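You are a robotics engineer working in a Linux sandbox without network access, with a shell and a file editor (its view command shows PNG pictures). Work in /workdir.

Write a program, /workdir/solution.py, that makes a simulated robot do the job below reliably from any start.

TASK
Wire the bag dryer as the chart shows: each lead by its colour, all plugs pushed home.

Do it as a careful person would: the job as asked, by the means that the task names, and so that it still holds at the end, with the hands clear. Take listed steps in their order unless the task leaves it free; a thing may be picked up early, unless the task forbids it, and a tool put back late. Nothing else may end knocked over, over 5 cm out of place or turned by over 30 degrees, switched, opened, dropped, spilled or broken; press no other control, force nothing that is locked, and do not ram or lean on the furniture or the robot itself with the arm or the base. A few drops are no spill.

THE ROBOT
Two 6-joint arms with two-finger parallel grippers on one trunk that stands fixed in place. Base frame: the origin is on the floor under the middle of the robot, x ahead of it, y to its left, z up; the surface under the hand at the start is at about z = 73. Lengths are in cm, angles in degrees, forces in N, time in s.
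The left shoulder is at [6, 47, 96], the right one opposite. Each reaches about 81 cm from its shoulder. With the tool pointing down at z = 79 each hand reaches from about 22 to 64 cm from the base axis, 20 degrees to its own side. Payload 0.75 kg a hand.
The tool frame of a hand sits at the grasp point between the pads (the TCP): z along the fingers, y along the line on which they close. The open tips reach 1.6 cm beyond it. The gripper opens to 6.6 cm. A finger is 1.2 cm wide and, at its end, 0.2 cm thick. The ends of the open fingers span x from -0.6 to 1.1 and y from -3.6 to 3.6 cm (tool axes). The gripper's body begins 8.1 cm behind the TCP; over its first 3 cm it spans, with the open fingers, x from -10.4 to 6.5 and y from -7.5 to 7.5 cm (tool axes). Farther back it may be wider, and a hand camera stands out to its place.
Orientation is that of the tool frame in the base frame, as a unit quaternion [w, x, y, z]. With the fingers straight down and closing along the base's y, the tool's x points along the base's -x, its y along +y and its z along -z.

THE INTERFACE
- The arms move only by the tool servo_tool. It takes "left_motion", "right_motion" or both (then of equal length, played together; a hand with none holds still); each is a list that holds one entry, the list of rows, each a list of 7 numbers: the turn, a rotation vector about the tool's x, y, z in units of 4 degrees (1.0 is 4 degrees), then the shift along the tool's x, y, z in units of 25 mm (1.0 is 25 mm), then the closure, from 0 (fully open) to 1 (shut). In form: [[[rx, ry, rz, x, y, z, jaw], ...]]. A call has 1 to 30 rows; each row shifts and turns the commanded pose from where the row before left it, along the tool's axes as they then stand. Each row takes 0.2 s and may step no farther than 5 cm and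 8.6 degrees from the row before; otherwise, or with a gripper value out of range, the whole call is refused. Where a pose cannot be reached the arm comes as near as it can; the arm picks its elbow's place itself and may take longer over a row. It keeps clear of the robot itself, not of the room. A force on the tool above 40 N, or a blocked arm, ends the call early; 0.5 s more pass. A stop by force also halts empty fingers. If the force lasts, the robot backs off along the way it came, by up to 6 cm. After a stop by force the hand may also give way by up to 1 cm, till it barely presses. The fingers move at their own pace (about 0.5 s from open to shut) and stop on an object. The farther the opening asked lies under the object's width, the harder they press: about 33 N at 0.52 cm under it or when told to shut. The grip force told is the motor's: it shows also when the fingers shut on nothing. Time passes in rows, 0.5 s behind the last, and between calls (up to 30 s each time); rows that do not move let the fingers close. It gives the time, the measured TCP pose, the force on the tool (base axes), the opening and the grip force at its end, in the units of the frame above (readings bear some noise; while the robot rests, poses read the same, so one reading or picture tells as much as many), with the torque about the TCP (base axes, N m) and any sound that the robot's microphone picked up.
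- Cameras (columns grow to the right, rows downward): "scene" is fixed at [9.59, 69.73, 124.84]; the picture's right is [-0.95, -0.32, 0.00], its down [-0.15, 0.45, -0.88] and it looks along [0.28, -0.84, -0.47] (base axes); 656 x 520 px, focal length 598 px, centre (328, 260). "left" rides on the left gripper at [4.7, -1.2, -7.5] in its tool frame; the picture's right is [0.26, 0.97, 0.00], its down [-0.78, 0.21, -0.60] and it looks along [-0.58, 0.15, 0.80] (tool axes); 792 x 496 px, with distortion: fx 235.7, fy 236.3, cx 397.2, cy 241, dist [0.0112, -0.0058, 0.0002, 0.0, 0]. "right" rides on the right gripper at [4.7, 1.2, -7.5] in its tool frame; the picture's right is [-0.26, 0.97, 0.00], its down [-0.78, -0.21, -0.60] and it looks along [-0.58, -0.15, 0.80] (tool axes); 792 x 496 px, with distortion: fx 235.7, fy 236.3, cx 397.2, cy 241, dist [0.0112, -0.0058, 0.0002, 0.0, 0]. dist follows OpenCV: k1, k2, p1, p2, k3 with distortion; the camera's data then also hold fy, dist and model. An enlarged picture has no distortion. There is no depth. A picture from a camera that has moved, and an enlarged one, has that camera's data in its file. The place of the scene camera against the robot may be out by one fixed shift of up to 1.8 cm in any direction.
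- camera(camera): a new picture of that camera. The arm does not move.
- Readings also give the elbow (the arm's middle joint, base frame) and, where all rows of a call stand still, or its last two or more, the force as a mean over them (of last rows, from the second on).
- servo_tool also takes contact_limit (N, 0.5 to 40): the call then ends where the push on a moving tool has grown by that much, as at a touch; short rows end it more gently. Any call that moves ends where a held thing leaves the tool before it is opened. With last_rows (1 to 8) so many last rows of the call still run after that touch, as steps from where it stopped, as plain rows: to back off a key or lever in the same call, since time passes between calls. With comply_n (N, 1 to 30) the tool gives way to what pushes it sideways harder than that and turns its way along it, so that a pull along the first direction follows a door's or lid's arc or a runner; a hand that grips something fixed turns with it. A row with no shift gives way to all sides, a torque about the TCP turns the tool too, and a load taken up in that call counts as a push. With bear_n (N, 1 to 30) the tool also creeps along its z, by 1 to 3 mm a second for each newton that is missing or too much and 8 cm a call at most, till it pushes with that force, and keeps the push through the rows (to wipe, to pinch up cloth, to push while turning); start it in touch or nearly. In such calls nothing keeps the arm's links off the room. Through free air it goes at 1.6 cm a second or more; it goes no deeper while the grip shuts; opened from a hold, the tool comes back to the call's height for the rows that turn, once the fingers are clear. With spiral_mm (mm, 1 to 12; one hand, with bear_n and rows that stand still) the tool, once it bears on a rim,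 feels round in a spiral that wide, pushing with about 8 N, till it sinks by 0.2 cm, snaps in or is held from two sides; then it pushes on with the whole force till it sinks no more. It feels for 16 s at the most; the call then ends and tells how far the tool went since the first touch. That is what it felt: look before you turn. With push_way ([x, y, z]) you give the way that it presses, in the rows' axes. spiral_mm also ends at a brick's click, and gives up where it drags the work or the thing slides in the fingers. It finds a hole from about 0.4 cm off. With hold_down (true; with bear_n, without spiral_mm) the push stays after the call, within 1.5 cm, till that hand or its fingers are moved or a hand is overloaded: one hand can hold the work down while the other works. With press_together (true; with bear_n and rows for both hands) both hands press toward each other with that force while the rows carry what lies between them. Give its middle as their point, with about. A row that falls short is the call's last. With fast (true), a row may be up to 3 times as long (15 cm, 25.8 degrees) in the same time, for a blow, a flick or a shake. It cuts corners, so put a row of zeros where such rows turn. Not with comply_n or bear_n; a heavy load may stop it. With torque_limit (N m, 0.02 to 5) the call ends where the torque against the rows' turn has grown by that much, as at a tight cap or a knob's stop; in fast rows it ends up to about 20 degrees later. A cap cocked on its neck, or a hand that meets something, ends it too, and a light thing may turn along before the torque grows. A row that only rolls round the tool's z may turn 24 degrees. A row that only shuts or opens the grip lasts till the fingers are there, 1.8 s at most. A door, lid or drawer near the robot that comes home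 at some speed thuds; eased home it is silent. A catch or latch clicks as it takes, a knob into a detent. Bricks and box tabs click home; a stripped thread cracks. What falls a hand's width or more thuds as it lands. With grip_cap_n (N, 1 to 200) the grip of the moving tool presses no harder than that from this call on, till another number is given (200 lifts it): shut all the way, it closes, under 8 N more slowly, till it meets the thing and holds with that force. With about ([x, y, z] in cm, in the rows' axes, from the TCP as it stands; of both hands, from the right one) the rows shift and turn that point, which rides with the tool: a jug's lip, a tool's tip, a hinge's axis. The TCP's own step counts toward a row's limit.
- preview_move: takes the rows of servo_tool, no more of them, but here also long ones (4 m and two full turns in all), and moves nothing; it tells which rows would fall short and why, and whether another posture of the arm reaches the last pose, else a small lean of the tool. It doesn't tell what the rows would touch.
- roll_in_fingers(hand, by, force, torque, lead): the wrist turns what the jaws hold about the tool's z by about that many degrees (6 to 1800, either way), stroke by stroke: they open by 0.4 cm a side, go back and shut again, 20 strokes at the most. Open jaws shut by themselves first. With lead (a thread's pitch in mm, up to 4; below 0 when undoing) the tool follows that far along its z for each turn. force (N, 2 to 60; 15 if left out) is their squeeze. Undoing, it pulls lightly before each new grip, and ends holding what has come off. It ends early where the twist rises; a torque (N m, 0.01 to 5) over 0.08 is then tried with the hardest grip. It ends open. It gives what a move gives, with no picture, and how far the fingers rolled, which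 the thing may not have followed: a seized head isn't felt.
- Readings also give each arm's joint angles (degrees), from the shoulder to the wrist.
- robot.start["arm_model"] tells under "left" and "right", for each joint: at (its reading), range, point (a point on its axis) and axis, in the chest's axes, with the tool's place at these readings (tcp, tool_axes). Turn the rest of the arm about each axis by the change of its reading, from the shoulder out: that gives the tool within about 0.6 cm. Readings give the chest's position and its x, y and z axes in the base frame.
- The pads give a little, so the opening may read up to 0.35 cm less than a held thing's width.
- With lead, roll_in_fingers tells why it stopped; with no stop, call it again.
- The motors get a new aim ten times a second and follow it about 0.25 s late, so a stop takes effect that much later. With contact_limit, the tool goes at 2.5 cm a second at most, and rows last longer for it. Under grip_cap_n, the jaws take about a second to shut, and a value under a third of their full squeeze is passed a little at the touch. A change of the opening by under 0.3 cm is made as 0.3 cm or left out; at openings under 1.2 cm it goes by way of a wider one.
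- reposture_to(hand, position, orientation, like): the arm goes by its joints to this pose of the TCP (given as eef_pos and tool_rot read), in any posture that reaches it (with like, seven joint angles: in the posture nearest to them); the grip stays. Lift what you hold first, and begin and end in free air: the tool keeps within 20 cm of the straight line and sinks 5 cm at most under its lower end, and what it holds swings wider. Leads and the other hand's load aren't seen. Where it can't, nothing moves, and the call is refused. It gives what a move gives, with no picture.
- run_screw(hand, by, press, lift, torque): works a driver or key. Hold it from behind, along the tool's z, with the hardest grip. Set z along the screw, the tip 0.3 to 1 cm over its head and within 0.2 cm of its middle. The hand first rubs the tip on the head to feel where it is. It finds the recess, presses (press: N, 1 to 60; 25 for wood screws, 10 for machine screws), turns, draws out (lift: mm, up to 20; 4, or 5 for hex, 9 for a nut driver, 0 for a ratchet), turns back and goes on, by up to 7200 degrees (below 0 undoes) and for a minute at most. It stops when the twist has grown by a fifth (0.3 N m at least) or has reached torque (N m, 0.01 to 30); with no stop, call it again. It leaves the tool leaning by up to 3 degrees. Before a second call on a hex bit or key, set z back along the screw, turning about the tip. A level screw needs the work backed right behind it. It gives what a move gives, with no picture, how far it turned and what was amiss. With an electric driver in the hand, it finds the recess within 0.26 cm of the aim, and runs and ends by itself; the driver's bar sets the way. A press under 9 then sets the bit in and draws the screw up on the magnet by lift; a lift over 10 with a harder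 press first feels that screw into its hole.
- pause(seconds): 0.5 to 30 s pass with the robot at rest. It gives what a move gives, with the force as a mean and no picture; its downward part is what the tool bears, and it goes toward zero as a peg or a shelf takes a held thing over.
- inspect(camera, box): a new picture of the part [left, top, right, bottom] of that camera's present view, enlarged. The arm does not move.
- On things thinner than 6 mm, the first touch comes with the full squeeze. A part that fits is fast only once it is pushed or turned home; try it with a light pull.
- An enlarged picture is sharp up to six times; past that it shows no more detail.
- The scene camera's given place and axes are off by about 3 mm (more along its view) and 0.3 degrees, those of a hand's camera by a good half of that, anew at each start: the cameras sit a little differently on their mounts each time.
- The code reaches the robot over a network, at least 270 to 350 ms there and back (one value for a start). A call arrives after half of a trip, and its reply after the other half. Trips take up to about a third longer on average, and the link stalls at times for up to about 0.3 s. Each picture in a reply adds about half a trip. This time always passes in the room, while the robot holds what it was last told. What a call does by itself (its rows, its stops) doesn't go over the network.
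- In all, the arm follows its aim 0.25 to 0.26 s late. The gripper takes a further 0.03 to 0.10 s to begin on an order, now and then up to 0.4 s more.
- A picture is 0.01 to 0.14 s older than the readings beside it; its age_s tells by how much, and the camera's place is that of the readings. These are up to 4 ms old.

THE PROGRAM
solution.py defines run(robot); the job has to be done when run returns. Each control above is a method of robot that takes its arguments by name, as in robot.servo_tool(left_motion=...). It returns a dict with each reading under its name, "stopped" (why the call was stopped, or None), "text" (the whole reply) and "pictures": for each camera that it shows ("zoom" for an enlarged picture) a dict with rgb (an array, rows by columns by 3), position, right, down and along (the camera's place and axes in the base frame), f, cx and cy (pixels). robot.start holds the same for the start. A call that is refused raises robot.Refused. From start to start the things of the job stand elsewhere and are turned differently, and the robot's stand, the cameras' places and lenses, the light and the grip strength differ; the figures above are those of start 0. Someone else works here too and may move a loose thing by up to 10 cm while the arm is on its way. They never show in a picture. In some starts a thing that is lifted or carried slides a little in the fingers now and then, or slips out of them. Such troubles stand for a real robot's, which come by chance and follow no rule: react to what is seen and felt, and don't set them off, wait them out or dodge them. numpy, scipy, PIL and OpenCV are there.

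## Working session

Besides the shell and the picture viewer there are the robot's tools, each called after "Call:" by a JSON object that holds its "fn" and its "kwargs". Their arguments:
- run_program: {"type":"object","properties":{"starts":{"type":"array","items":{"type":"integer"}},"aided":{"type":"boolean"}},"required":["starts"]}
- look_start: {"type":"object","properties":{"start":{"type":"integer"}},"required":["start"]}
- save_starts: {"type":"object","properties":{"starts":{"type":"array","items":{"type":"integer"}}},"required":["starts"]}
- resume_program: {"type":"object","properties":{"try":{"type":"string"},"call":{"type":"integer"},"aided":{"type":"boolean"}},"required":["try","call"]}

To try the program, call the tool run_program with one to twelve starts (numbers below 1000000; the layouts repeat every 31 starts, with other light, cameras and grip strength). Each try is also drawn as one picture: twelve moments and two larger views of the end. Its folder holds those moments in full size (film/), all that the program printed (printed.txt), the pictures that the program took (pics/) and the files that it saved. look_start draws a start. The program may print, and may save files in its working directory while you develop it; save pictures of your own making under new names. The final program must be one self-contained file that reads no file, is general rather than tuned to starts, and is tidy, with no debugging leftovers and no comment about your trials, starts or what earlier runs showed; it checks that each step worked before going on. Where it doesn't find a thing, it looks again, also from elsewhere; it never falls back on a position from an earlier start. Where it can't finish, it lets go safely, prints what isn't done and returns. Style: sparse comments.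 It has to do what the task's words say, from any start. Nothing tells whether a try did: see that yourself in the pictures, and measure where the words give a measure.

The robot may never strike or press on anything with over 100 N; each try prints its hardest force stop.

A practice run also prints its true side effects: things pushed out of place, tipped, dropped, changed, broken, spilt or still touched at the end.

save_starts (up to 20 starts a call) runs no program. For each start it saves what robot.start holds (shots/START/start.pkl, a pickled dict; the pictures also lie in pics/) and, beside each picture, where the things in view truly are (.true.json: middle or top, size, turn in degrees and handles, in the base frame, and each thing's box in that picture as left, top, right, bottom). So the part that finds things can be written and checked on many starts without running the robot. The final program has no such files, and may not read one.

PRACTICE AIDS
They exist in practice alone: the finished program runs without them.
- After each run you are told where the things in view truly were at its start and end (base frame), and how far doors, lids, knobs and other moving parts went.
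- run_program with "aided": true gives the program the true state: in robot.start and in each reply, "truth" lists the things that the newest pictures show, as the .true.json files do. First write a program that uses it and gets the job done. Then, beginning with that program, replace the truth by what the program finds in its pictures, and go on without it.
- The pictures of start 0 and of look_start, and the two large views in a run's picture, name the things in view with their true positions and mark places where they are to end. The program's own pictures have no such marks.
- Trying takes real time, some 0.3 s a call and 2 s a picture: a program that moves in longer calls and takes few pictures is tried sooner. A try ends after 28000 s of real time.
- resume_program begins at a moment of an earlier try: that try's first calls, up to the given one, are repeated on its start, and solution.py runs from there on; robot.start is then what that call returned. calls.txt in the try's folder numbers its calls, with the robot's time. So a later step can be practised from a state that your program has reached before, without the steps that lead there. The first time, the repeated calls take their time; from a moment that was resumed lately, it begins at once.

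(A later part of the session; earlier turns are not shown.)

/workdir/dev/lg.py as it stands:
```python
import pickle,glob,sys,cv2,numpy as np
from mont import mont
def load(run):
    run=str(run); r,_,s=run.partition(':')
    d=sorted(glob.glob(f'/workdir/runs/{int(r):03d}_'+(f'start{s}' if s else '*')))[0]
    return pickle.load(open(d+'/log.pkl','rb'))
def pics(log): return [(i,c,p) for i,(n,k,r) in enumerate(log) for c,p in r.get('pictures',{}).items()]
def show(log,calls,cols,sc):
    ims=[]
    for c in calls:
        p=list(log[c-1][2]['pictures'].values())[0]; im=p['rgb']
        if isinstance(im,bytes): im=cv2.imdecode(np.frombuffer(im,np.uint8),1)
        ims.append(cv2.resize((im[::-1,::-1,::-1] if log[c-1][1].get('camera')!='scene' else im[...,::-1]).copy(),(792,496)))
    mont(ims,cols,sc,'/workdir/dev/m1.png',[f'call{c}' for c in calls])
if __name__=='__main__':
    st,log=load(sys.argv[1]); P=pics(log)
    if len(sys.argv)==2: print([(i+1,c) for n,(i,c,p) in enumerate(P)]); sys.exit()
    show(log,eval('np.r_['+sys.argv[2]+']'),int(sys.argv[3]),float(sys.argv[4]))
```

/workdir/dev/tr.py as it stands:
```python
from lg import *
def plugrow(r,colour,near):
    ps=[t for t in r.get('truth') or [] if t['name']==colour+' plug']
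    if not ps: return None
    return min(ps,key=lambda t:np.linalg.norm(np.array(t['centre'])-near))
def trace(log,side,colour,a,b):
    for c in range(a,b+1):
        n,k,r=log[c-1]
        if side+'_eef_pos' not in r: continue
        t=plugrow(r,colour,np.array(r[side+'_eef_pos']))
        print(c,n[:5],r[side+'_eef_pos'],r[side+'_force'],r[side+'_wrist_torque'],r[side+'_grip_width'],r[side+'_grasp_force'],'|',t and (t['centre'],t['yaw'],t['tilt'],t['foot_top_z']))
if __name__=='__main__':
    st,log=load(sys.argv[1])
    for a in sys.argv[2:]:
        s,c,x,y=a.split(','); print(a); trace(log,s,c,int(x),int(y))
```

View /workdir/runs/018_start27/film.png

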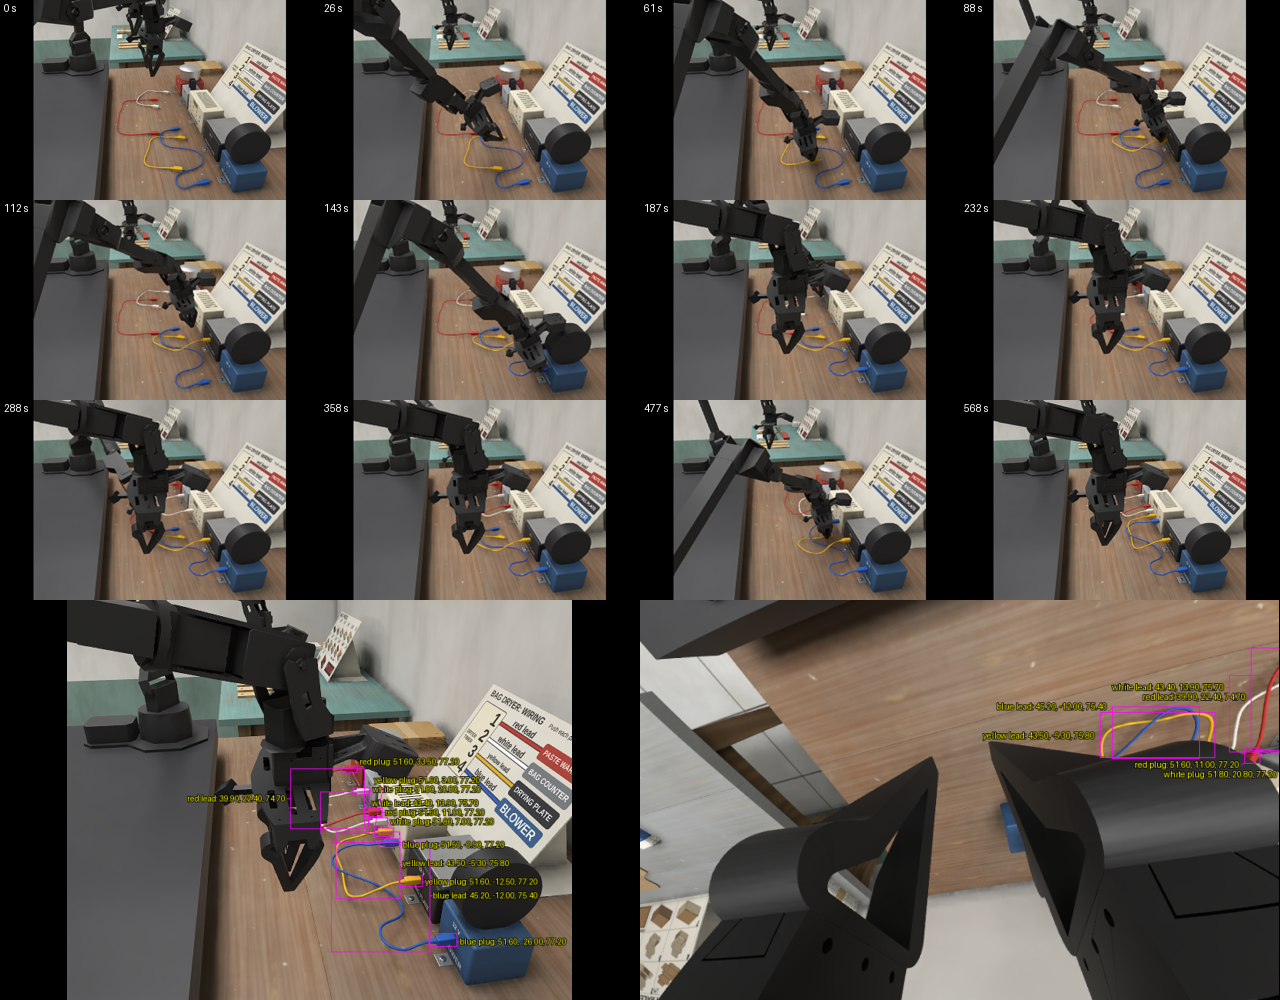

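```bash
cd /workdir/dev; rng(){ awk -v a=$2 -v b=$3 'match($0,/^\[[0-9]+\]/){n=substr($0,2,RLENGTH-2)+0} n>=a&&n<=b' ../runs/$1/printed.txt | cut -c1-140; }; rng 018_start25 216 283 | grep -v seen; python3 tr.py 18:25 left,white,219,260 | cut -c1-190; python3 tr.py 18:25 right,white,219,260 | cut -c1-190
```

```text
[216] === next connect 2
[216] plan 0.87 right 1 [ 0. 25.  0.] [ 0. -0.  0.]
[217] travel right False [0.2  0.33] [ 60.  43.  80. -25.  42.  61.]
[219] measure [-8.13 10.06  0.52] [17.32 -0.65  0.15] 1.0
[219] room 4.39
[222] down [0.1  0.16 0.1 ] [-1.61 -1.59  0.9 ]
[226] measure [-2.57  1.8   3.77] [ 1.2   3.96 -0.84] 0.4
[231] travel right False [0.67 1.01] [ 28. -15. 120.   1.  75.  28.]
[232] travel left False [0.28 0.72] [ 65.   4. 120. -23.  50.  84.]
[233] === next connect 2
[233] plan 0.87 right 1 [ 0. 35.  0.] [ 0. -0.  0.]
[234] travel left False [0.32 0.33] [ 28. -14. 121.   1.  72.  32.]
[235] travel right False [0.27 0.34] [ 63.  42.  88. -47.  35.  83.]
[237] measure [-8.15  9.86  0.49] [16.74 -3.65  0.33] 1.0
[237] room 4.57
[240] down [ 0.02 -0.09 -0.06] [-1.52 -3.19  0.7 ]
[244] measure [-2.87  1.99  3.94] [-0.76  0.95  0.1 ] 0.58
[245] approach [-0.77  0.04  0.04]
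[246] approach [-0.54  0.09 -0.  ]
[247] approach [-0.34  0.03 -0.02]
[248] touch [ 0.09 -0.01 -0.01]
[249] feel 3 [0.29 0.03 0.14] [-3.   -0.38  0.7 ]
[250] feel 6 [0.43 0.05 0.13] [-6.32 -2.26  0.9 ]
[251] push 10 [-0.9  -0.01 -0.02] 0.3 [-11.82  -2.82  -1.7 ]
[252] push 13 [-0.71 -0.01 -0.01] 0.36 [-14.39   1.7   -2.7 ]
[253] push 16 [-0.68  0.01 -0.02] 0.37 [-21.53  -3.55   0.9 ]
[254] push 18 [-0.68  0.01 -0.03] 0.41 [-25.54  -5.22   2.6 ]
[255] push 20 [-0.67  0.02 -0.04] 0.39 [-28.24  -5.01   2.1 ]
[256] push 22 [-0.67  0.03 -0.04] 0.38 [-27.44  -6.01   2.2 ]
[257] push 24 [-0.66  0.03 -0.04] 0.42 [-29.35  -6.8    0.4 ]
[258] push 26 [-0.65  0.02 -0.04] 0.42 [-31.45  -7.18  -0.1 ]
[261] measure [-0.43  1.96  4.01] [ 0.34 -2.17 -0.1 ] 0.69
[265] measure [-0.83  2.01  4.02] [ 0.1   0.36 -1.33] 0.93
[265] RESULT 2 False 0.83
[265] === next reseat 2
[265] plan 0.87 right 1 [ 0. 25.  0.] [ 0. -0.  0.]
[267] travel right False [0.46 0.63] [ 52.  39.  83. -26.  47.  69.]
[269] measure [-0.86  1.98  4.03] [ 0.12  0.35 -1.09] 0.89
[269] RESULT 2 False 0.86
[271] down [-0.05  0.12 -0.08] [-1.52 -2.99  0.5 ]
[273] push 10 [-0.76 -0.03 -0.02] 0.45 [-12.41  -1.91   1.  ]
[274] push 13 [-0.74 -0.02 -0.03] 0.37 [-16.72  -3.08   0.1 ]
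[275] push 16 [-0.65 -0.04 -0.03] 0.38 [-18.92  -2.07  -0.1 ]
[276] push 18 [-0.61 -0.04 -0.03] 0.39 [-20.82  -3.45  -0.4 ]
[277] push 20 [-0.42 -0.06  0.03] 0.3 [-21.61  -0.95   1.2 ]
[278] !! None ['heard: snap']
[278] push 22 [ 0.   -0.11  0.13] 0.45 [-20.9   -0.15  -1.5 ]
[279] push 24 [ 0.02 -0.08  0.11] 0.22 [-28.45  -6.9    1.3 ]
left,white,219,260
220 servo [30.04, 33.76, 98.22] [1.3, 0.5, -0.3] [-0.02, 0.02, 0.0] 6.6 0.0 | ([46.8, 5.8, 77.2], -90.0, 90, [76.6, 77.8])
221 servo [30.04, 33.76, 98.22] [0.3, -0.1, -0.7] [-0.03, 0.01, 0.0] 6.6 0.1 | ([46.8, 5.8, 77.2], -90.0, 90, [76.6, 77.8])
222 servo [30.04, 33.76, 98.22] [-0.5, -0.5, 0.3] [0.03, 0.0, -0.01] 6.6 0.1 | ([46.8, 5.8, 77.2], -90.0, 90, [76.6, 77.8])
223 servo [30.04, 33.76, 98.22] [-0.8, -0.2, 0.0] [-0.02, -0.02, 0.01] 6.6 0.0 | ([46.8, 5.8, 77.2], -90.0, 90, [76.6, 77.8])
224 servo [30.04, 33.76, 98.22] [0.8, 0.6, 0.3] [0.02, 0.02, -0.03] 6.6 0.1 | ([46.8, 5.8, 77.2], -90.0, 90, [76.6, 77.8])
227 servo [30.05, 33.76, 98.22] [0.5, -1.0, 1.0] [0.03, -0.02, 0.03] 6.6 0.1 | ([46.8, 5.8, 77.2], -90.0, 90, [76.6, 77.8])
228 servo [30.05, 33.76, 98.22] [-1.2, 0.9, 0.8] [-0.01, 0.02, 0.02] 6.6 0.1 | ([46.8, 5.8, 77.2], -90.0, 90, [76.6, 77.8])
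229 servo [30.05, 33.76, 98.22] [-0.9, 0.5, -0.3] [0.02, -0.03, 0.01] 6.6 0.1 | ([46.8, 5.8, 77.2], -90.0, 90, [76.6, 77.8])
230 servo [30.05, 33.76, 98.22] [0.7, 0.0, 0.7] [-0.01, 0.0, -0.01] 6.6 0.1 | ([46.8, 5.8, 77.2], -90.0, 90, [76.6, 77.8])
231 servo [30.05, 33.76, 98.22] [-0.8, -0.3, -1.2] [0.0, 0.01, 0.02] 6.6 0.1 | ([46.8, 5.8, 77.2], -90.0, 90, [76.6, 77.8])
232 servo [26.72, 17.11, 90.17] [0.0, 1.2, 0.5] [0.06, 0.05, 0.01] 6.6 0.0 | ([46.8, 5.8, 77.2], -90.0, 90, [76.6, 77.8])
234 servo [29.85, 33.68, 97.86] [-1.8, -0.1, -1.7] [0.0, -0.05, 0.03] 6.6 0.1 | ([46.8, 5.8, 77.2], -90.0, 90, [76.6, 77.8])
235 servo [29.88, 33.65, 97.95] [-0.5, 0.1, -1.5] [0.02, -0.1, -0.01] 6.6 0.1 | ([46.8, 5.8, 77.2], -90.0, 90, [76.6, 77.8])
238 servo [29.91, 33.64, 97.99] [-0.5, -0.5, -1.3] [-0.01, 0.0, 0.0] 6.6 0.0 | ([46.8, 5.8, 77.2], -90.0, 90, [76.6, 77.8])
239 servo [29.91, 33.63, 98.0] [0.2, 0.0, -0.7] [-0.01, -0.04, -0.02] 6.6 0.2 | ([46.8, 5.8, 77.2], -90.0, 90, [76.6, 77.8])
240 servo [29.93, 33.62, 98.02] [-0.6, -0.2, -0.9] [0.0, -0.04, 0.0] 6.6 0.0 | ([46.8, 5.8, 77.2], -90.0, 90, [76.6, 77.8])
241 servo [29.94, 33.62, 98.03] [-0.1, 0.4, -0.8] [-0.01, -0.03, 0.02] 6.6 0.0 | ([46.8, 5.8, 77.2], -90.0, 90, [76.6, 77.8])
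242 servo [29.96, 33.61, 98.07] [0.1, 0.1, -0.7] [0.01, -0.02, 0.0] 6.6 0.1 | ([46.8, 5.8, 77.2], -90.0, 90, [76.6, 77.8])
245 servo [29.95, 33.63, 98.07] [-0.5, 1.0, 0.0] [0.01, -0.04, -0.01] 6.6 0.1 | ([46.8, 5.8, 77.2], -90.0, 90, [76.6, 77.8])
246 servo [29.95, 33.63, 98.07] [0.2, 1.0, -0.4] [-0.01, -0.04, -0.01] 6.6 0.1 | ([46.8, 5.8, 77.2], -90.0, 90, [76.6, 77.8])
247 servo [29.96, 33.63, 98.08] [-0.2, -0.8, -0.5] [-0.02, -0.02, 0.01] 6.6 0.0 | ([46.8, 5.8, 77.2], -90.0, 90, [76.6, 77.8])
248 servo [29.96, 33.63, 98.08] [-0.3, -0.4, -0.6] [0.0, 0.0, -0.02] 6.6 0.2 | ([46.8, 5.8, 77.2], -90.0, 90, [76.6, 77.8])
249 servo [29.96, 33.63, 98.09] [0.5, 0.0, -0.5] [0.0, -0.03, 0.02] 6.6 0.1 | ([46.8, 5.8, 77.2], -90.0, 90, [76.6, 77.8])
250 servo [29.96, 33.63, 98.09] [0.3, -0.4, 0.0] [-0.03, 0.01, 0.0] 6.6 0.2 | ([46.8, 5.8, 77.2], -90.0, 90, [76.6, 77.8])
251 servo [29.96, 33.63, 98.1] [0.4, 0.3, 0.4] [0.02, -0.01, -0.02] 6.6 0.0 | ([46.8, 5.8, 77.2], -90.0, 90, [76.6, 77.8])
252 servo [29.97, 33.63, 98.1] [-0.4, 0.1, 0.5] [-0.01, -0.03, 0.01] 6.6 0.1 | ([46.8, 5.8, 77.2], -90.0, 90, [76.6, 77.8])
253 servo [29.97, 33.63, 98.1] [0.3, -0.6, 0.3] [0.0, 0.0, 0.0] 6.6 0.0 | ([46.8, 5.8, 77.2], -90.0, 90, [76.6, 77.8])
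254 servo [29.97, 33.63, 98.11] [0.3, -1.2, 0.3] [0.0, -0.03, 0.0] 6.6 0.1 | ([46.8, 5.8, 77.2], -90.0, 90, [76.6, 77.8])
255 servo [29.97, 33.63, 98.11] [-0.3, -0.2, 0.0] [-0.01, -0.01, 0.01] 6.6 0.0 | ([46.8, 5.8, 77.2], -90.0, 90, [76.6, 77.8])
256 servo [29.97, 33.63, 98.11] [-1.2, -0.3, 0.8] [0.0, 0.0, -0.01] 6.6 0.0 | ([46.8, 5.8, 77.2], -90.0, 90, [76.6, 77.8])
257 servo [29.97, 33.63, 98.11] [0.9, 0.8, -0.1] [-0.01, 0.01, 0.0] 6.6 0.0 | ([46.8, 5.8, 77.2], -90.0, 90, [76.6, 77.8])
258 servo [29.97, 33.63, 98.12] [-0.3, -0.1, -0.2] [0.01, -0.04, 0.0] 6.6 0.1 | ([46.8, 5.8, 77.2], -90.0, 90, [76.6, 77.8])
259 servo [29.97, 33.63, 98.12] [-0.8, 0.1, -0.4] [0.02, -0.02, 0.01] 6.6 0.1 | ([46.8, 5.8, 77.2], -90.0, 90, [76.6, 77.8])
right,white,219,260
220 servo [38.23, -1.53, 76.48] [-1.6, -1.8, 0.7] [-0.07, 0.1, -0.05] 2.89 0.1 | ([38.8, -0.3, 73.6], -73.0, 90, [73.0, 74.2])
221 servo [38.32, -1.1, 76.75] [-0.8, -2.3, 0.6] [0.08, -0.01, 0.04] 2.89 0.1 | ([38.8, -0.3, 73.6], -73.0, 90, [73.0, 74.2])
222 servo [38.27, -1.04, 75.33] [-1.6, -1.6, 0.9] [0.04, -0.02, 0.04] 2.89 0.0 | ([38.8, -0.3, 73.6], -73.0, 90, [73.0, 74.2])
223 servo [38.25, -1.11, 75.18] [-1.1, -1.3, 0.7] [0.04, -0.01, -0.02] 1.19 24.0 | ([38.8, -0.2, 73.6], -73.0, 90, [73.0, 74.2])
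224 servo [43.45, -8.89, 78.52] [-2.5, -2.8, 0.6] [0.13, 0.0, 0.05] 1.19 23.9 | ([44.1, -8.3, 77.0], -90.0, 92, [76.2, 77.7])
227 servo [38.14, -1.06, 75.51] [-0.3, -0.7, 0.7] [-0.08, 0.04, -0.03] 1.19 23.4 | ([38.7, -0.1, 73.9], -72.0, 92, [73.2, 74.6])
228 servo [38.19, -1.09, 75.48] [-0.5, -1.1, 1.1] [0.0, 0.03, -0.01] 2.52 0.0 | ([38.7, -0.5, 73.7], -73.0, 86, [72.9, 74.4])
229 servo [37.34, -1.3, 79.19] [1.8, 3.5, -1.7] [0.0, -0.03, 0.05] 2.52 0.2 | ([38.7, -0.5, 73.7], -73.0, 86, [72.9, 74.4])
230 servo [37.27, -1.39, 85.03] [-0.5, -0.1, -2.2] [0.05, -0.03, 0.02] 2.52 0.2 | ([38.7, -0.5, 73.7], -73.0, 86, [72.9, 74.4])
231 servo [29.91, -34.0, 98.69] [2.1, 0.6, 0.7] [-0.01, -0.06, 0.03] 2.52 0.0 | ([38.7, -0.5, 73.7], -73.0, 86, [72.9, 74.4])
232 servo [29.86, -34.02, 98.66] [1.6, 1.4, -0.9] [0.03, -0.07, -0.01] 2.52 0.1 | ([38.7, -0.5, 73.7], -73.0, 86, [72.9, 74.4])
234 servo [29.82, -34.04, 98.62] [1.0, 0.4, 0.2] [0.05, -0.06, -0.01] 2.52 0.1 | ([38.7, -0.5, 73.7], -73.0, 86, [72.9, 74.4])
235 servo [38.39, -1.86, 78.27] [-0.3, -0.6, 0.5] [0.03, 0.03, -0.01] 2.89 0.1 | ([38.7, -0.5, 73.7], -73.0, 86, [72.9, 74.4])
238 servo [38.08, -1.79, 76.61] [-2.1, -2.6, 1.2] [-0.08, -0.06, -0.07] 2.89 0.0 | ([38.7, -0.5, 73.7], -73.0, 86, [72.9, 74.4])
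239 servo [38.17, -1.51, 76.65] [-1.0, -2.4, 1.6] [-0.03, -0.03, 0.03] 2.89 0.0 | ([38.7, -0.5, 73.7], -73.0, 86, [72.9, 74.4])
240 servo [38.17, -1.59, 75.21] [-1.5, -3.2, 0.7] [-0.04, -0.06, -0.07] 2.89 0.0 | ([38.7, -0.5, 73.7], -73.0, 86, [72.9, 74.4])
241 servo [38.19, -1.36, 75.29] [-0.8, -0.9, 0.6] [-0.05, -0.01, -0.08] 1.19 24.2 | ([38.7, -0.3, 73.7], -74.0, 87, [72.9, 74.5])
242 servo [43.16, -8.77, 78.7] [-2.0, -1.6, -0.6] [-0.06, 0.02, -0.05] 1.19 24.5 | ([43.9, -8.0, 77.2], -91.0, 86, [76.4, 77.9])
245 servo [43.88, -8.74, 78.83] [-0.8, -0.9, 0.6] [-0.09, 0.03, -0.06] 1.19 24.2 | ([44.6, -8.0, 77.3], -90.0, 86, [76.5, 78.1])
246 servo [44.11, -8.7, 78.78] [-1.9, -3.3, 0.9] [0.02, -0.01, 0.02] 1.19 24.2 | ([44.8, -7.9, 77.2], -90.0, 86, [76.4, 78.0])
247 servo [44.31, -8.76, 78.76] [-2.4, -2.5, 0.9] [0.1, -0.05, 0.07] 1.19 24.2 | ([45.0, -8.0, 77.2], -90.0, 86, [76.4, 78.0])
248 servo [44.73, -8.8, 78.77] [-3.3, -3.9, 1.7] [0.07, -0.04, 0.0] 1.19 24.1 | ([45.5, -8.0, 77.3], -90.0, 86, [76.5, 78.1])
249 servo [44.93, -8.76, 78.93] [-3.0, -0.4, 0.7] [0.02, 0.0, 0.06] 1.19 24.3 | ([45.7, -8.0, 77.4], -90.0, 86, [76.6, 78.2])
250 servo [45.06, -8.73, 78.93] [-6.3, -2.3, 0.9] [0.01, 0.04, 0.05] 1.19 24.0 | ([45.8, -8.0, 77.4], -90.0, 85, [76.6, 78.2])
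251 servo [45.13, -8.75, 78.92] [-11.8, -2.9, -1.7] [0.04, 0.2, 0.05] 1.19 23.8 | ([45.9, -8.0, 77.4], -90.0, 85, [76.6, 78.2])
252 servo [45.33, -8.73, 78.94] [-14.4, 1.6, -2.7] [0.03, 0.33, 0.09] 1.19 24.0 | ([46.1, -8.0, 77.4], -90.0, 84, [76.6, 78.3])
253 servo [45.35, -8.71, 78.93] [-21.5, -3.7, 0.9] [0.05, 0.18, 0.03] 1.19 24.4 | ([46.1, -8.0, 77.4], -90.0, 84, [76.6, 78.3])
254 servo [45.36, -8.7, 78.92] [-25.5, -5.4, 2.6] [0.06, 0.2, 0.06] 1.19 24.6 | ([46.1, -8.0, 77.4], -90.0, 84, [76.6, 78.3])
255 servo [45.36, -8.69, 78.91] [-28.2, -5.2, 2.1] [0.07, 0.3, 0.1] 1.19 24.1 | ([46.1, -8.0, 77.4], -90.0, 84, [76.6, 78.3])
256 servo [45.36, -8.68, 78.91] [-27.4, -6.2, 2.2] [-0.05, 0.3, 0.0] 1.19 23.8 | ([46.1, -8.0, 77.4], -90.0, 84, [76.6, 78.3])
257 servo [45.37, -8.68, 78.91] [-29.3, -7.0, 0.4] [-0.08, 0.35, -0.04] 1.19 24.0 | ([46.1, -8.0, 77.4], -90.0, 85, [76.6, 78.3])
258 servo [45.38, -8.69, 78.91] [-31.4, -7.4, -0.1] [-0.09, 0.38, -0.05] 1.19 24.3 | ([46.1, -8.0, 77.4], -90.0, 85, [76.6, 78.3])
259 servo [45.34, -8.74, 78.96] [-2.8, -1.2, 0.5] [-0.07, -0.13, -0.05] 1.19 24.2 | ([46.1, -8.0, 77.4], -90.0, 85, [76.6, 78.3])
```

```bash
cd /workdir/dev; rng(){ awk -v a=$2 -v b=$3 'match($0,/^\[[0-9]+\]/){n=substr($0,2,RLENGTH-2)+0} n>=a&&n<=b' ../runs/$1/printed.txt | cut -c1-140; }; for x in "018_start10 180 212" "018_start18 128 149" "018_start21 150 174" "018_start28 318 350" "018_start3 110 144" "018_start3 50 68"; do echo "## $x"; rng $x | grep -v -E "seen|approach"; done
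```

```text
## 018_start10 180 212
[182] measure [-2.68 15.8   3.49] [0.09 0.45 0.32] 0.9
[185] touch [-0.04 -0.05 -0.27]
[189] measure [-2.62 15.88  3.85] [-0.36  0.01  0.12] 0.84
[193] touch [ 0.12 -0.01 -0.04]
[194] feel 3 [ 0.25 -0.   -0.  ] [-1.   0.3  0.4]
[195] feel 6 [ 0.36 -0.02 -0.  ] [-4.6  -0.59 -1.7 ]
[196] feel 9 [ 0.51 -0.    0.02] [-9.    0.01 -2.3 ]
[197] push 10 [-0.63  0.01  0.04] 0.12 [-10.1    0.91  -2.4 ]
[198] push 13 [-0.51  0.02  0.06] 0.27 [-15.4    3.32   0.  ]
[199] push 16 [-0.41 -0.01  0.01] 0.43 [-21.9    3.63   2.1 ]
[200] push 18 [-0.39 -0.01  0.  ] 0.53 [-23.     3.23   2.6 ]
[201] push 20 [-0.36 -0.04 -0.01] 0.52 [-24.1    2.63   1.2 ]
[202] push 22 [-0.3  -0.06  0.02] 0.56 [-22.2    0.53   0.1 ]
[203] push 24 [-0.3  -0.07  0.02] 0.59 [-25.39   5.13   0.3 ]
[204] push 26 [-0.28 -0.09  0.01] 0.63 [-30.99   8.34   0.1 ]
[207] measure [-0.33 15.76  4.04] [ 0.58 -1.81 -0.27] 0.94
[211] measure [-0.37 15.75  4.02] [ 0.3   0.   -1.31] 0.97
[211] RESULT bag counter False 0.37
[211] === next reseat bag counter
[211] plan 0.93 left 1 [ 0. 25.  0.] [ 0. -0.  0.]
## 018_start18 128 149
[129] measure [-1.86 -2.25  3.75] [ 0.22  4.81 -0.46] 0.78
[132] touch [ 0.15 -0.    0.02]
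[133] feel 3 [ 0.44 -0.05 -0.  ] [-4.38 -3.32 -1.  ]
[134] push 10 [-0.39 -0.01 -0.  ] 0.23 [-12.08  -3.06  -0.2 ]
[135] push 13 [-0.32 -0.   -0.01] 0.3 [-15.09  -2.57   1.8 ]
[136] push 16 [-0.28 -0.03 -0.01] 0.33 [-19.59  -2.5   -0.3 ]
[137] push 18 [-0.24 -0.06 -0.03] 0.43 [-21.08  -4.     1.  ]
[138] push 20 [-0.22 -0.05 -0.03] 0.4 [-23.87  -6.92   1.3 ]
[139] push 22 [-0.17 -0.03 -0.03] 0.34 [-26.35  -9.13   2.6 ]
[140] push 24 [-0.16 -0.03 -0.02] 0.42 [-28.15 -11.04  -0.3 ]
[141] push 26 [-0.14 -0.03 -0.03] 0.58 [-27.85  -9.54   1.7 ]
[144] measure [-0.19 -1.99  3.97] [ 0.12 -1.47  0.22] 0.83
[148] measure [-0.42 -1.97  3.99] [-0.69 -0.08  1.61] 0.94
[148] RESULT 3 False 0.42
[148] === next reseat 3
[148] plan 1.03 right 1 [ 0. 25.  0.] [ 0. -0.  0.]
## 018_start21 150 174
[151] measure [-2.75 15.7   3.96] [0.41 1.11 0.35] 0.55
[156] touch [ 0.2  -0.06  0.03]
[157] feel 3 [0.37 0.02 0.06] [-5.29  1.24  0.5 ]
[158] feel 6 [0.5  0.01 0.06] [-7.4   0.56 -0.6 ]
[159] push 10 [-0.66  0.04  0.03] 0.2 [-8.5   0.07 -3.5 ]
[160] push 13 [-0.47  0.05 -0.02] 0.18 [-15.19   0.82  -1.4 ]
[161] push 16 [-0.39  0.05 -0.01] 0.09 [-20.29   1.06   0.4 ]
[162] push 18 [-0.37  0.05 -0.03] 0.75 [-21.98   2.77   0.1 ]
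[163] push 20 [-0.31  0.04 -0.03] 0.77 [-23.99   1.59   1.3 ]
[164] push 22 [-0.25  0.06 -0.03] 0.8 [-27.19   1.72  -1.1 ]
[165] push 24 [-0.24  0.03 -0.  ] 0.69 [-27.89   1.52  -0.9 ]
[166] push 26 [-0.22  0.03 -0.02] 0.69 [-29.49   1.23  -0.2 ]
[169] measure [-0.3  15.77  4.04] [-0.27 -2.19  0.56] 0.82
[173] measure [-0.35 15.76  4.03] [-0.18 -0.02 -0.1 ] 0.95
[173] RESULT bag counter False 0.35
[173] === next reseat bag counter
[173] plan 0.42 left 1 [ 0. 25.  0.] [ 0. -0.  0.]
## 018_start28 318 350
[320] measure [-2.73  2.    3.77] [ 0.05 -0.79  0.03] 0.75
[325] touch [-0.04 -0.08 -0.37]
[329] measure [-2.47  1.9   3.76] [0.44 3.4  0.21] 0.68
[332] touch [ 0.2  -0.09  0.01]
[333] feel 3 [ 0.36 -0.05  0.02] [-2.2   0.51 -0.8 ]
[334] feel 6 [ 0.48 -0.01  0.03] [-3.29  3.11 -1.5 ]
[335] push 10 [-0.65  0.03 -0.03] 0.59 [-6.19  3.92 -1.2 ]
[336] push 13 [-0.49  0.07 -0.01] 0.55 [-14.9   -1.25   0.3 ]
[337] push 16 [-0.49  0.08 -0.02] 0.47 [-15.19   1.95  -1.4 ]
[338] push 18 [-0.48  0.1  -0.02] 0.5 [-18.81  -1.73  -1.9 ]
[339] push 20 [-0.45  0.1  -0.02] 0.39 [-18.2   -0.84  -4.4 ]
[340] push 22 [-0.4   0.1  -0.04] 0.73 [-20.21  -1.53  -2.5 ]
[341] push 24 [-0.36  0.12 -0.04] 0.47 [-22.51  -4.12  -2.4 ]
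[342] push 26 [-0.34  0.14 -0.05] 0.37 [-25.02  -6.51  -5.3 ]
[345] measure [-0.44  1.98  4.05] [ 0.54 -2.18  0.08] 0.77
[349] measure [-0.55  2.    4.03] [0.32 0.12 0.19] 0.98
[349] RESULT 2 False 0.55
[349] === next reseat 2
[349] plan 1.1 right 1 [ 0. 35.  0.] [ 0. -0.  0.]
## 018_start3 110 144
[111] measure [-2.08 -2.07  3.54] [ 1.46  6.04 -0.55] 0.89
[116] touch [ 0.14 -0.1  -0.23]
[117] feel 3 [ 0.38 -0.24 -0.16] [-4.59 -2.32 -0.3 ]
[121] measure [-2.64 -2.07  3.45] [-0.04 -4.85 -0.01] 0.85
[126] touch [0.18 0.06 0.01]
[127] feel 3 [ 0.37 -0.03 -0.05] [-2.2  -0.21 -1.3 ]
[128] feel 6 [ 0.61 -0.02 -0.07] [-6.99 -2.83  0.7 ]
[129] push 10 [-0.3  -0.   -0.01] 0.24 [-11.09  -2.24   1.1 ]
[130] push 13 [-0.22  0.01 -0.03] 0.15 [-16.39  -3.06   2.  ]
[131] push 16 [-0.18  0.   -0.04] 0.21 [-19.68  -4.18   0.5 ]
[132] push 18 [-0.1  -0.02 -0.06] 0.45 [-24.08  -4.4    0.3 ]
[133] push 20 [-0.12 -0.02 -0.05] 0.52 [-21.37  -6.88  -6.7 ]
[134] push 22 [-0.09 -0.01 -0.06] 0.51 [-21.09  -2.78  -4.1 ]
[135] push 24 [-0.07  0.01 -0.06] 0.45 [-24.59  -3.5   -1.5 ]
[136] push 26 [-0.07 -0.   -0.04] 0.45 [-26.37  -8.8   -4.1 ]
[139] measure [-0.19 -2.    3.98] [-1.52 -1.28 -0.37] 0.84
[143] measure [-0.29 -2.03  3.95] [-1.61  0.03 -3.04] 0.92
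[143] RESULT 3 False 0.29
[143] === next reseat 3
[143] plan 1.02 right 1 [ 0. 25.  0.] [ 0. -0.  0.]
## 018_start3 50 68
[51] measure [ -2.14 -17.52   3.67] [-0.15  3.58 -0.45] 0.93
[54] touch [ 0.17 -0.06 -0.05]
[55] feel 3 [0.4  0.03 0.03] [-2.2   0.39 -3.1 ]
[56] feel 6 [ 0.55  0.04 -0.  ] [-4.7   0.18 -2.1 ]
[57] push 10 [-0.25 -0.05 -0.02] 0.22 [-8.7   0.65 -0.8 ]
[58] push 13 [-0.13 -0.02 -0.03] 0.25 [-15.29  -1.88   0.  ]
[59] push 16 [-0.04 -0.02 -0.03] 0.25 [-14.9   -0.68  -1.4 ]
[60] !! None ['heard: snap']
[60] push 18 [ 0.23 -0.04 -0.03] 0.28 [-15.6   -0.68  -2.5 ]
[61] push 20 [ 0.27 -0.04 -0.05] 0.24 [-22.88  -3.02   0.6 ]
[66] measure [ -0.01 -17.47   4.04] [ 0.02 -0.01  2.19] 1.0
[66] RESULT drying plate True 0.01
[68] travel right False [0.21 0.28] [ 63.   8. 114. -20.  50.  78.]
```

```bash
cd /workdir; ls; ls dev; wc -l dev/p*.py; cat dev/build.sh
```

```text
dev
pics
runs
shots
solution.py
start0
D.pkl
ba.pkl
ba.py
ba2.py
ba3.pkl
ba3.py
base0.py
build.sh
core.py
core17.py
d_log.py
geo.py
k_joint.py
labels.pkl
layouts.py
lg.py
m0.png
m1.png
m2.png
m3.png
meas_17_14.pkl
meas_17_20.pkl
meas_17_5.pkl
meas_17_6.pkl
mkset.py
mksheet.py
mktpl.py
mktpl2.py
mont.py
ms.py
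o14.txt
o20.txt
o5.txt
o6.txt
off17.py
old
p0_head.py
p1_geo.py
p2_panels.py
p2_tchart.py
p3_plugs.py
p4_arms.py
p5_job.py
p9_sheet.py
plot.py
ref_blower.png
ref_counter.png
ref_plate.png
ref_timer.png
ref_warmer.png
replay.py
set.pkl
startfix.pkl
sumry.sh
t1.py
t10.py
t11.py
t12.py
t13.py
t14.py
t15.py
t16.py
t17.py
t18.py
t19.py
t2.py
t20.py
t21.py
t22.py
t23.py
t24.py
t25.py
t26.py
t3.py
t30.py
t31.py
t32.py
t33.py
t34.py
t35.py
t36.py
t37.py
t4.py
t5.py
t6.py
t7.py
t8.py
t9.py
tr.py
views.pkl
vis.py
x1.py
x2.py
x3.py
x4.py
x5.py
x6.py
x7.py
x8.py
   17 dev/p0_head.py
   68 dev/p1_geo.py
  185 dev/p2_panels.py
   50 dev/p2_tchart.py
  180 dev/p3_plugs.py
  297 dev/p4_arms.py
  510 dev/p5_job.py
   54 dev/p9_sheet.py
   16 dev/plot.py
 1377 total
#!/bin/bash
# usage: build.sh [extra files]  -> dev/core.py (library) and ../solution.py
cd /workdir/dev; cat p[0-9]_*.py > core.py
if [ $# -gt 0 ]; then cat core.py "$@" > ../solution.py; else cp core.py ../solution.py; fi
```

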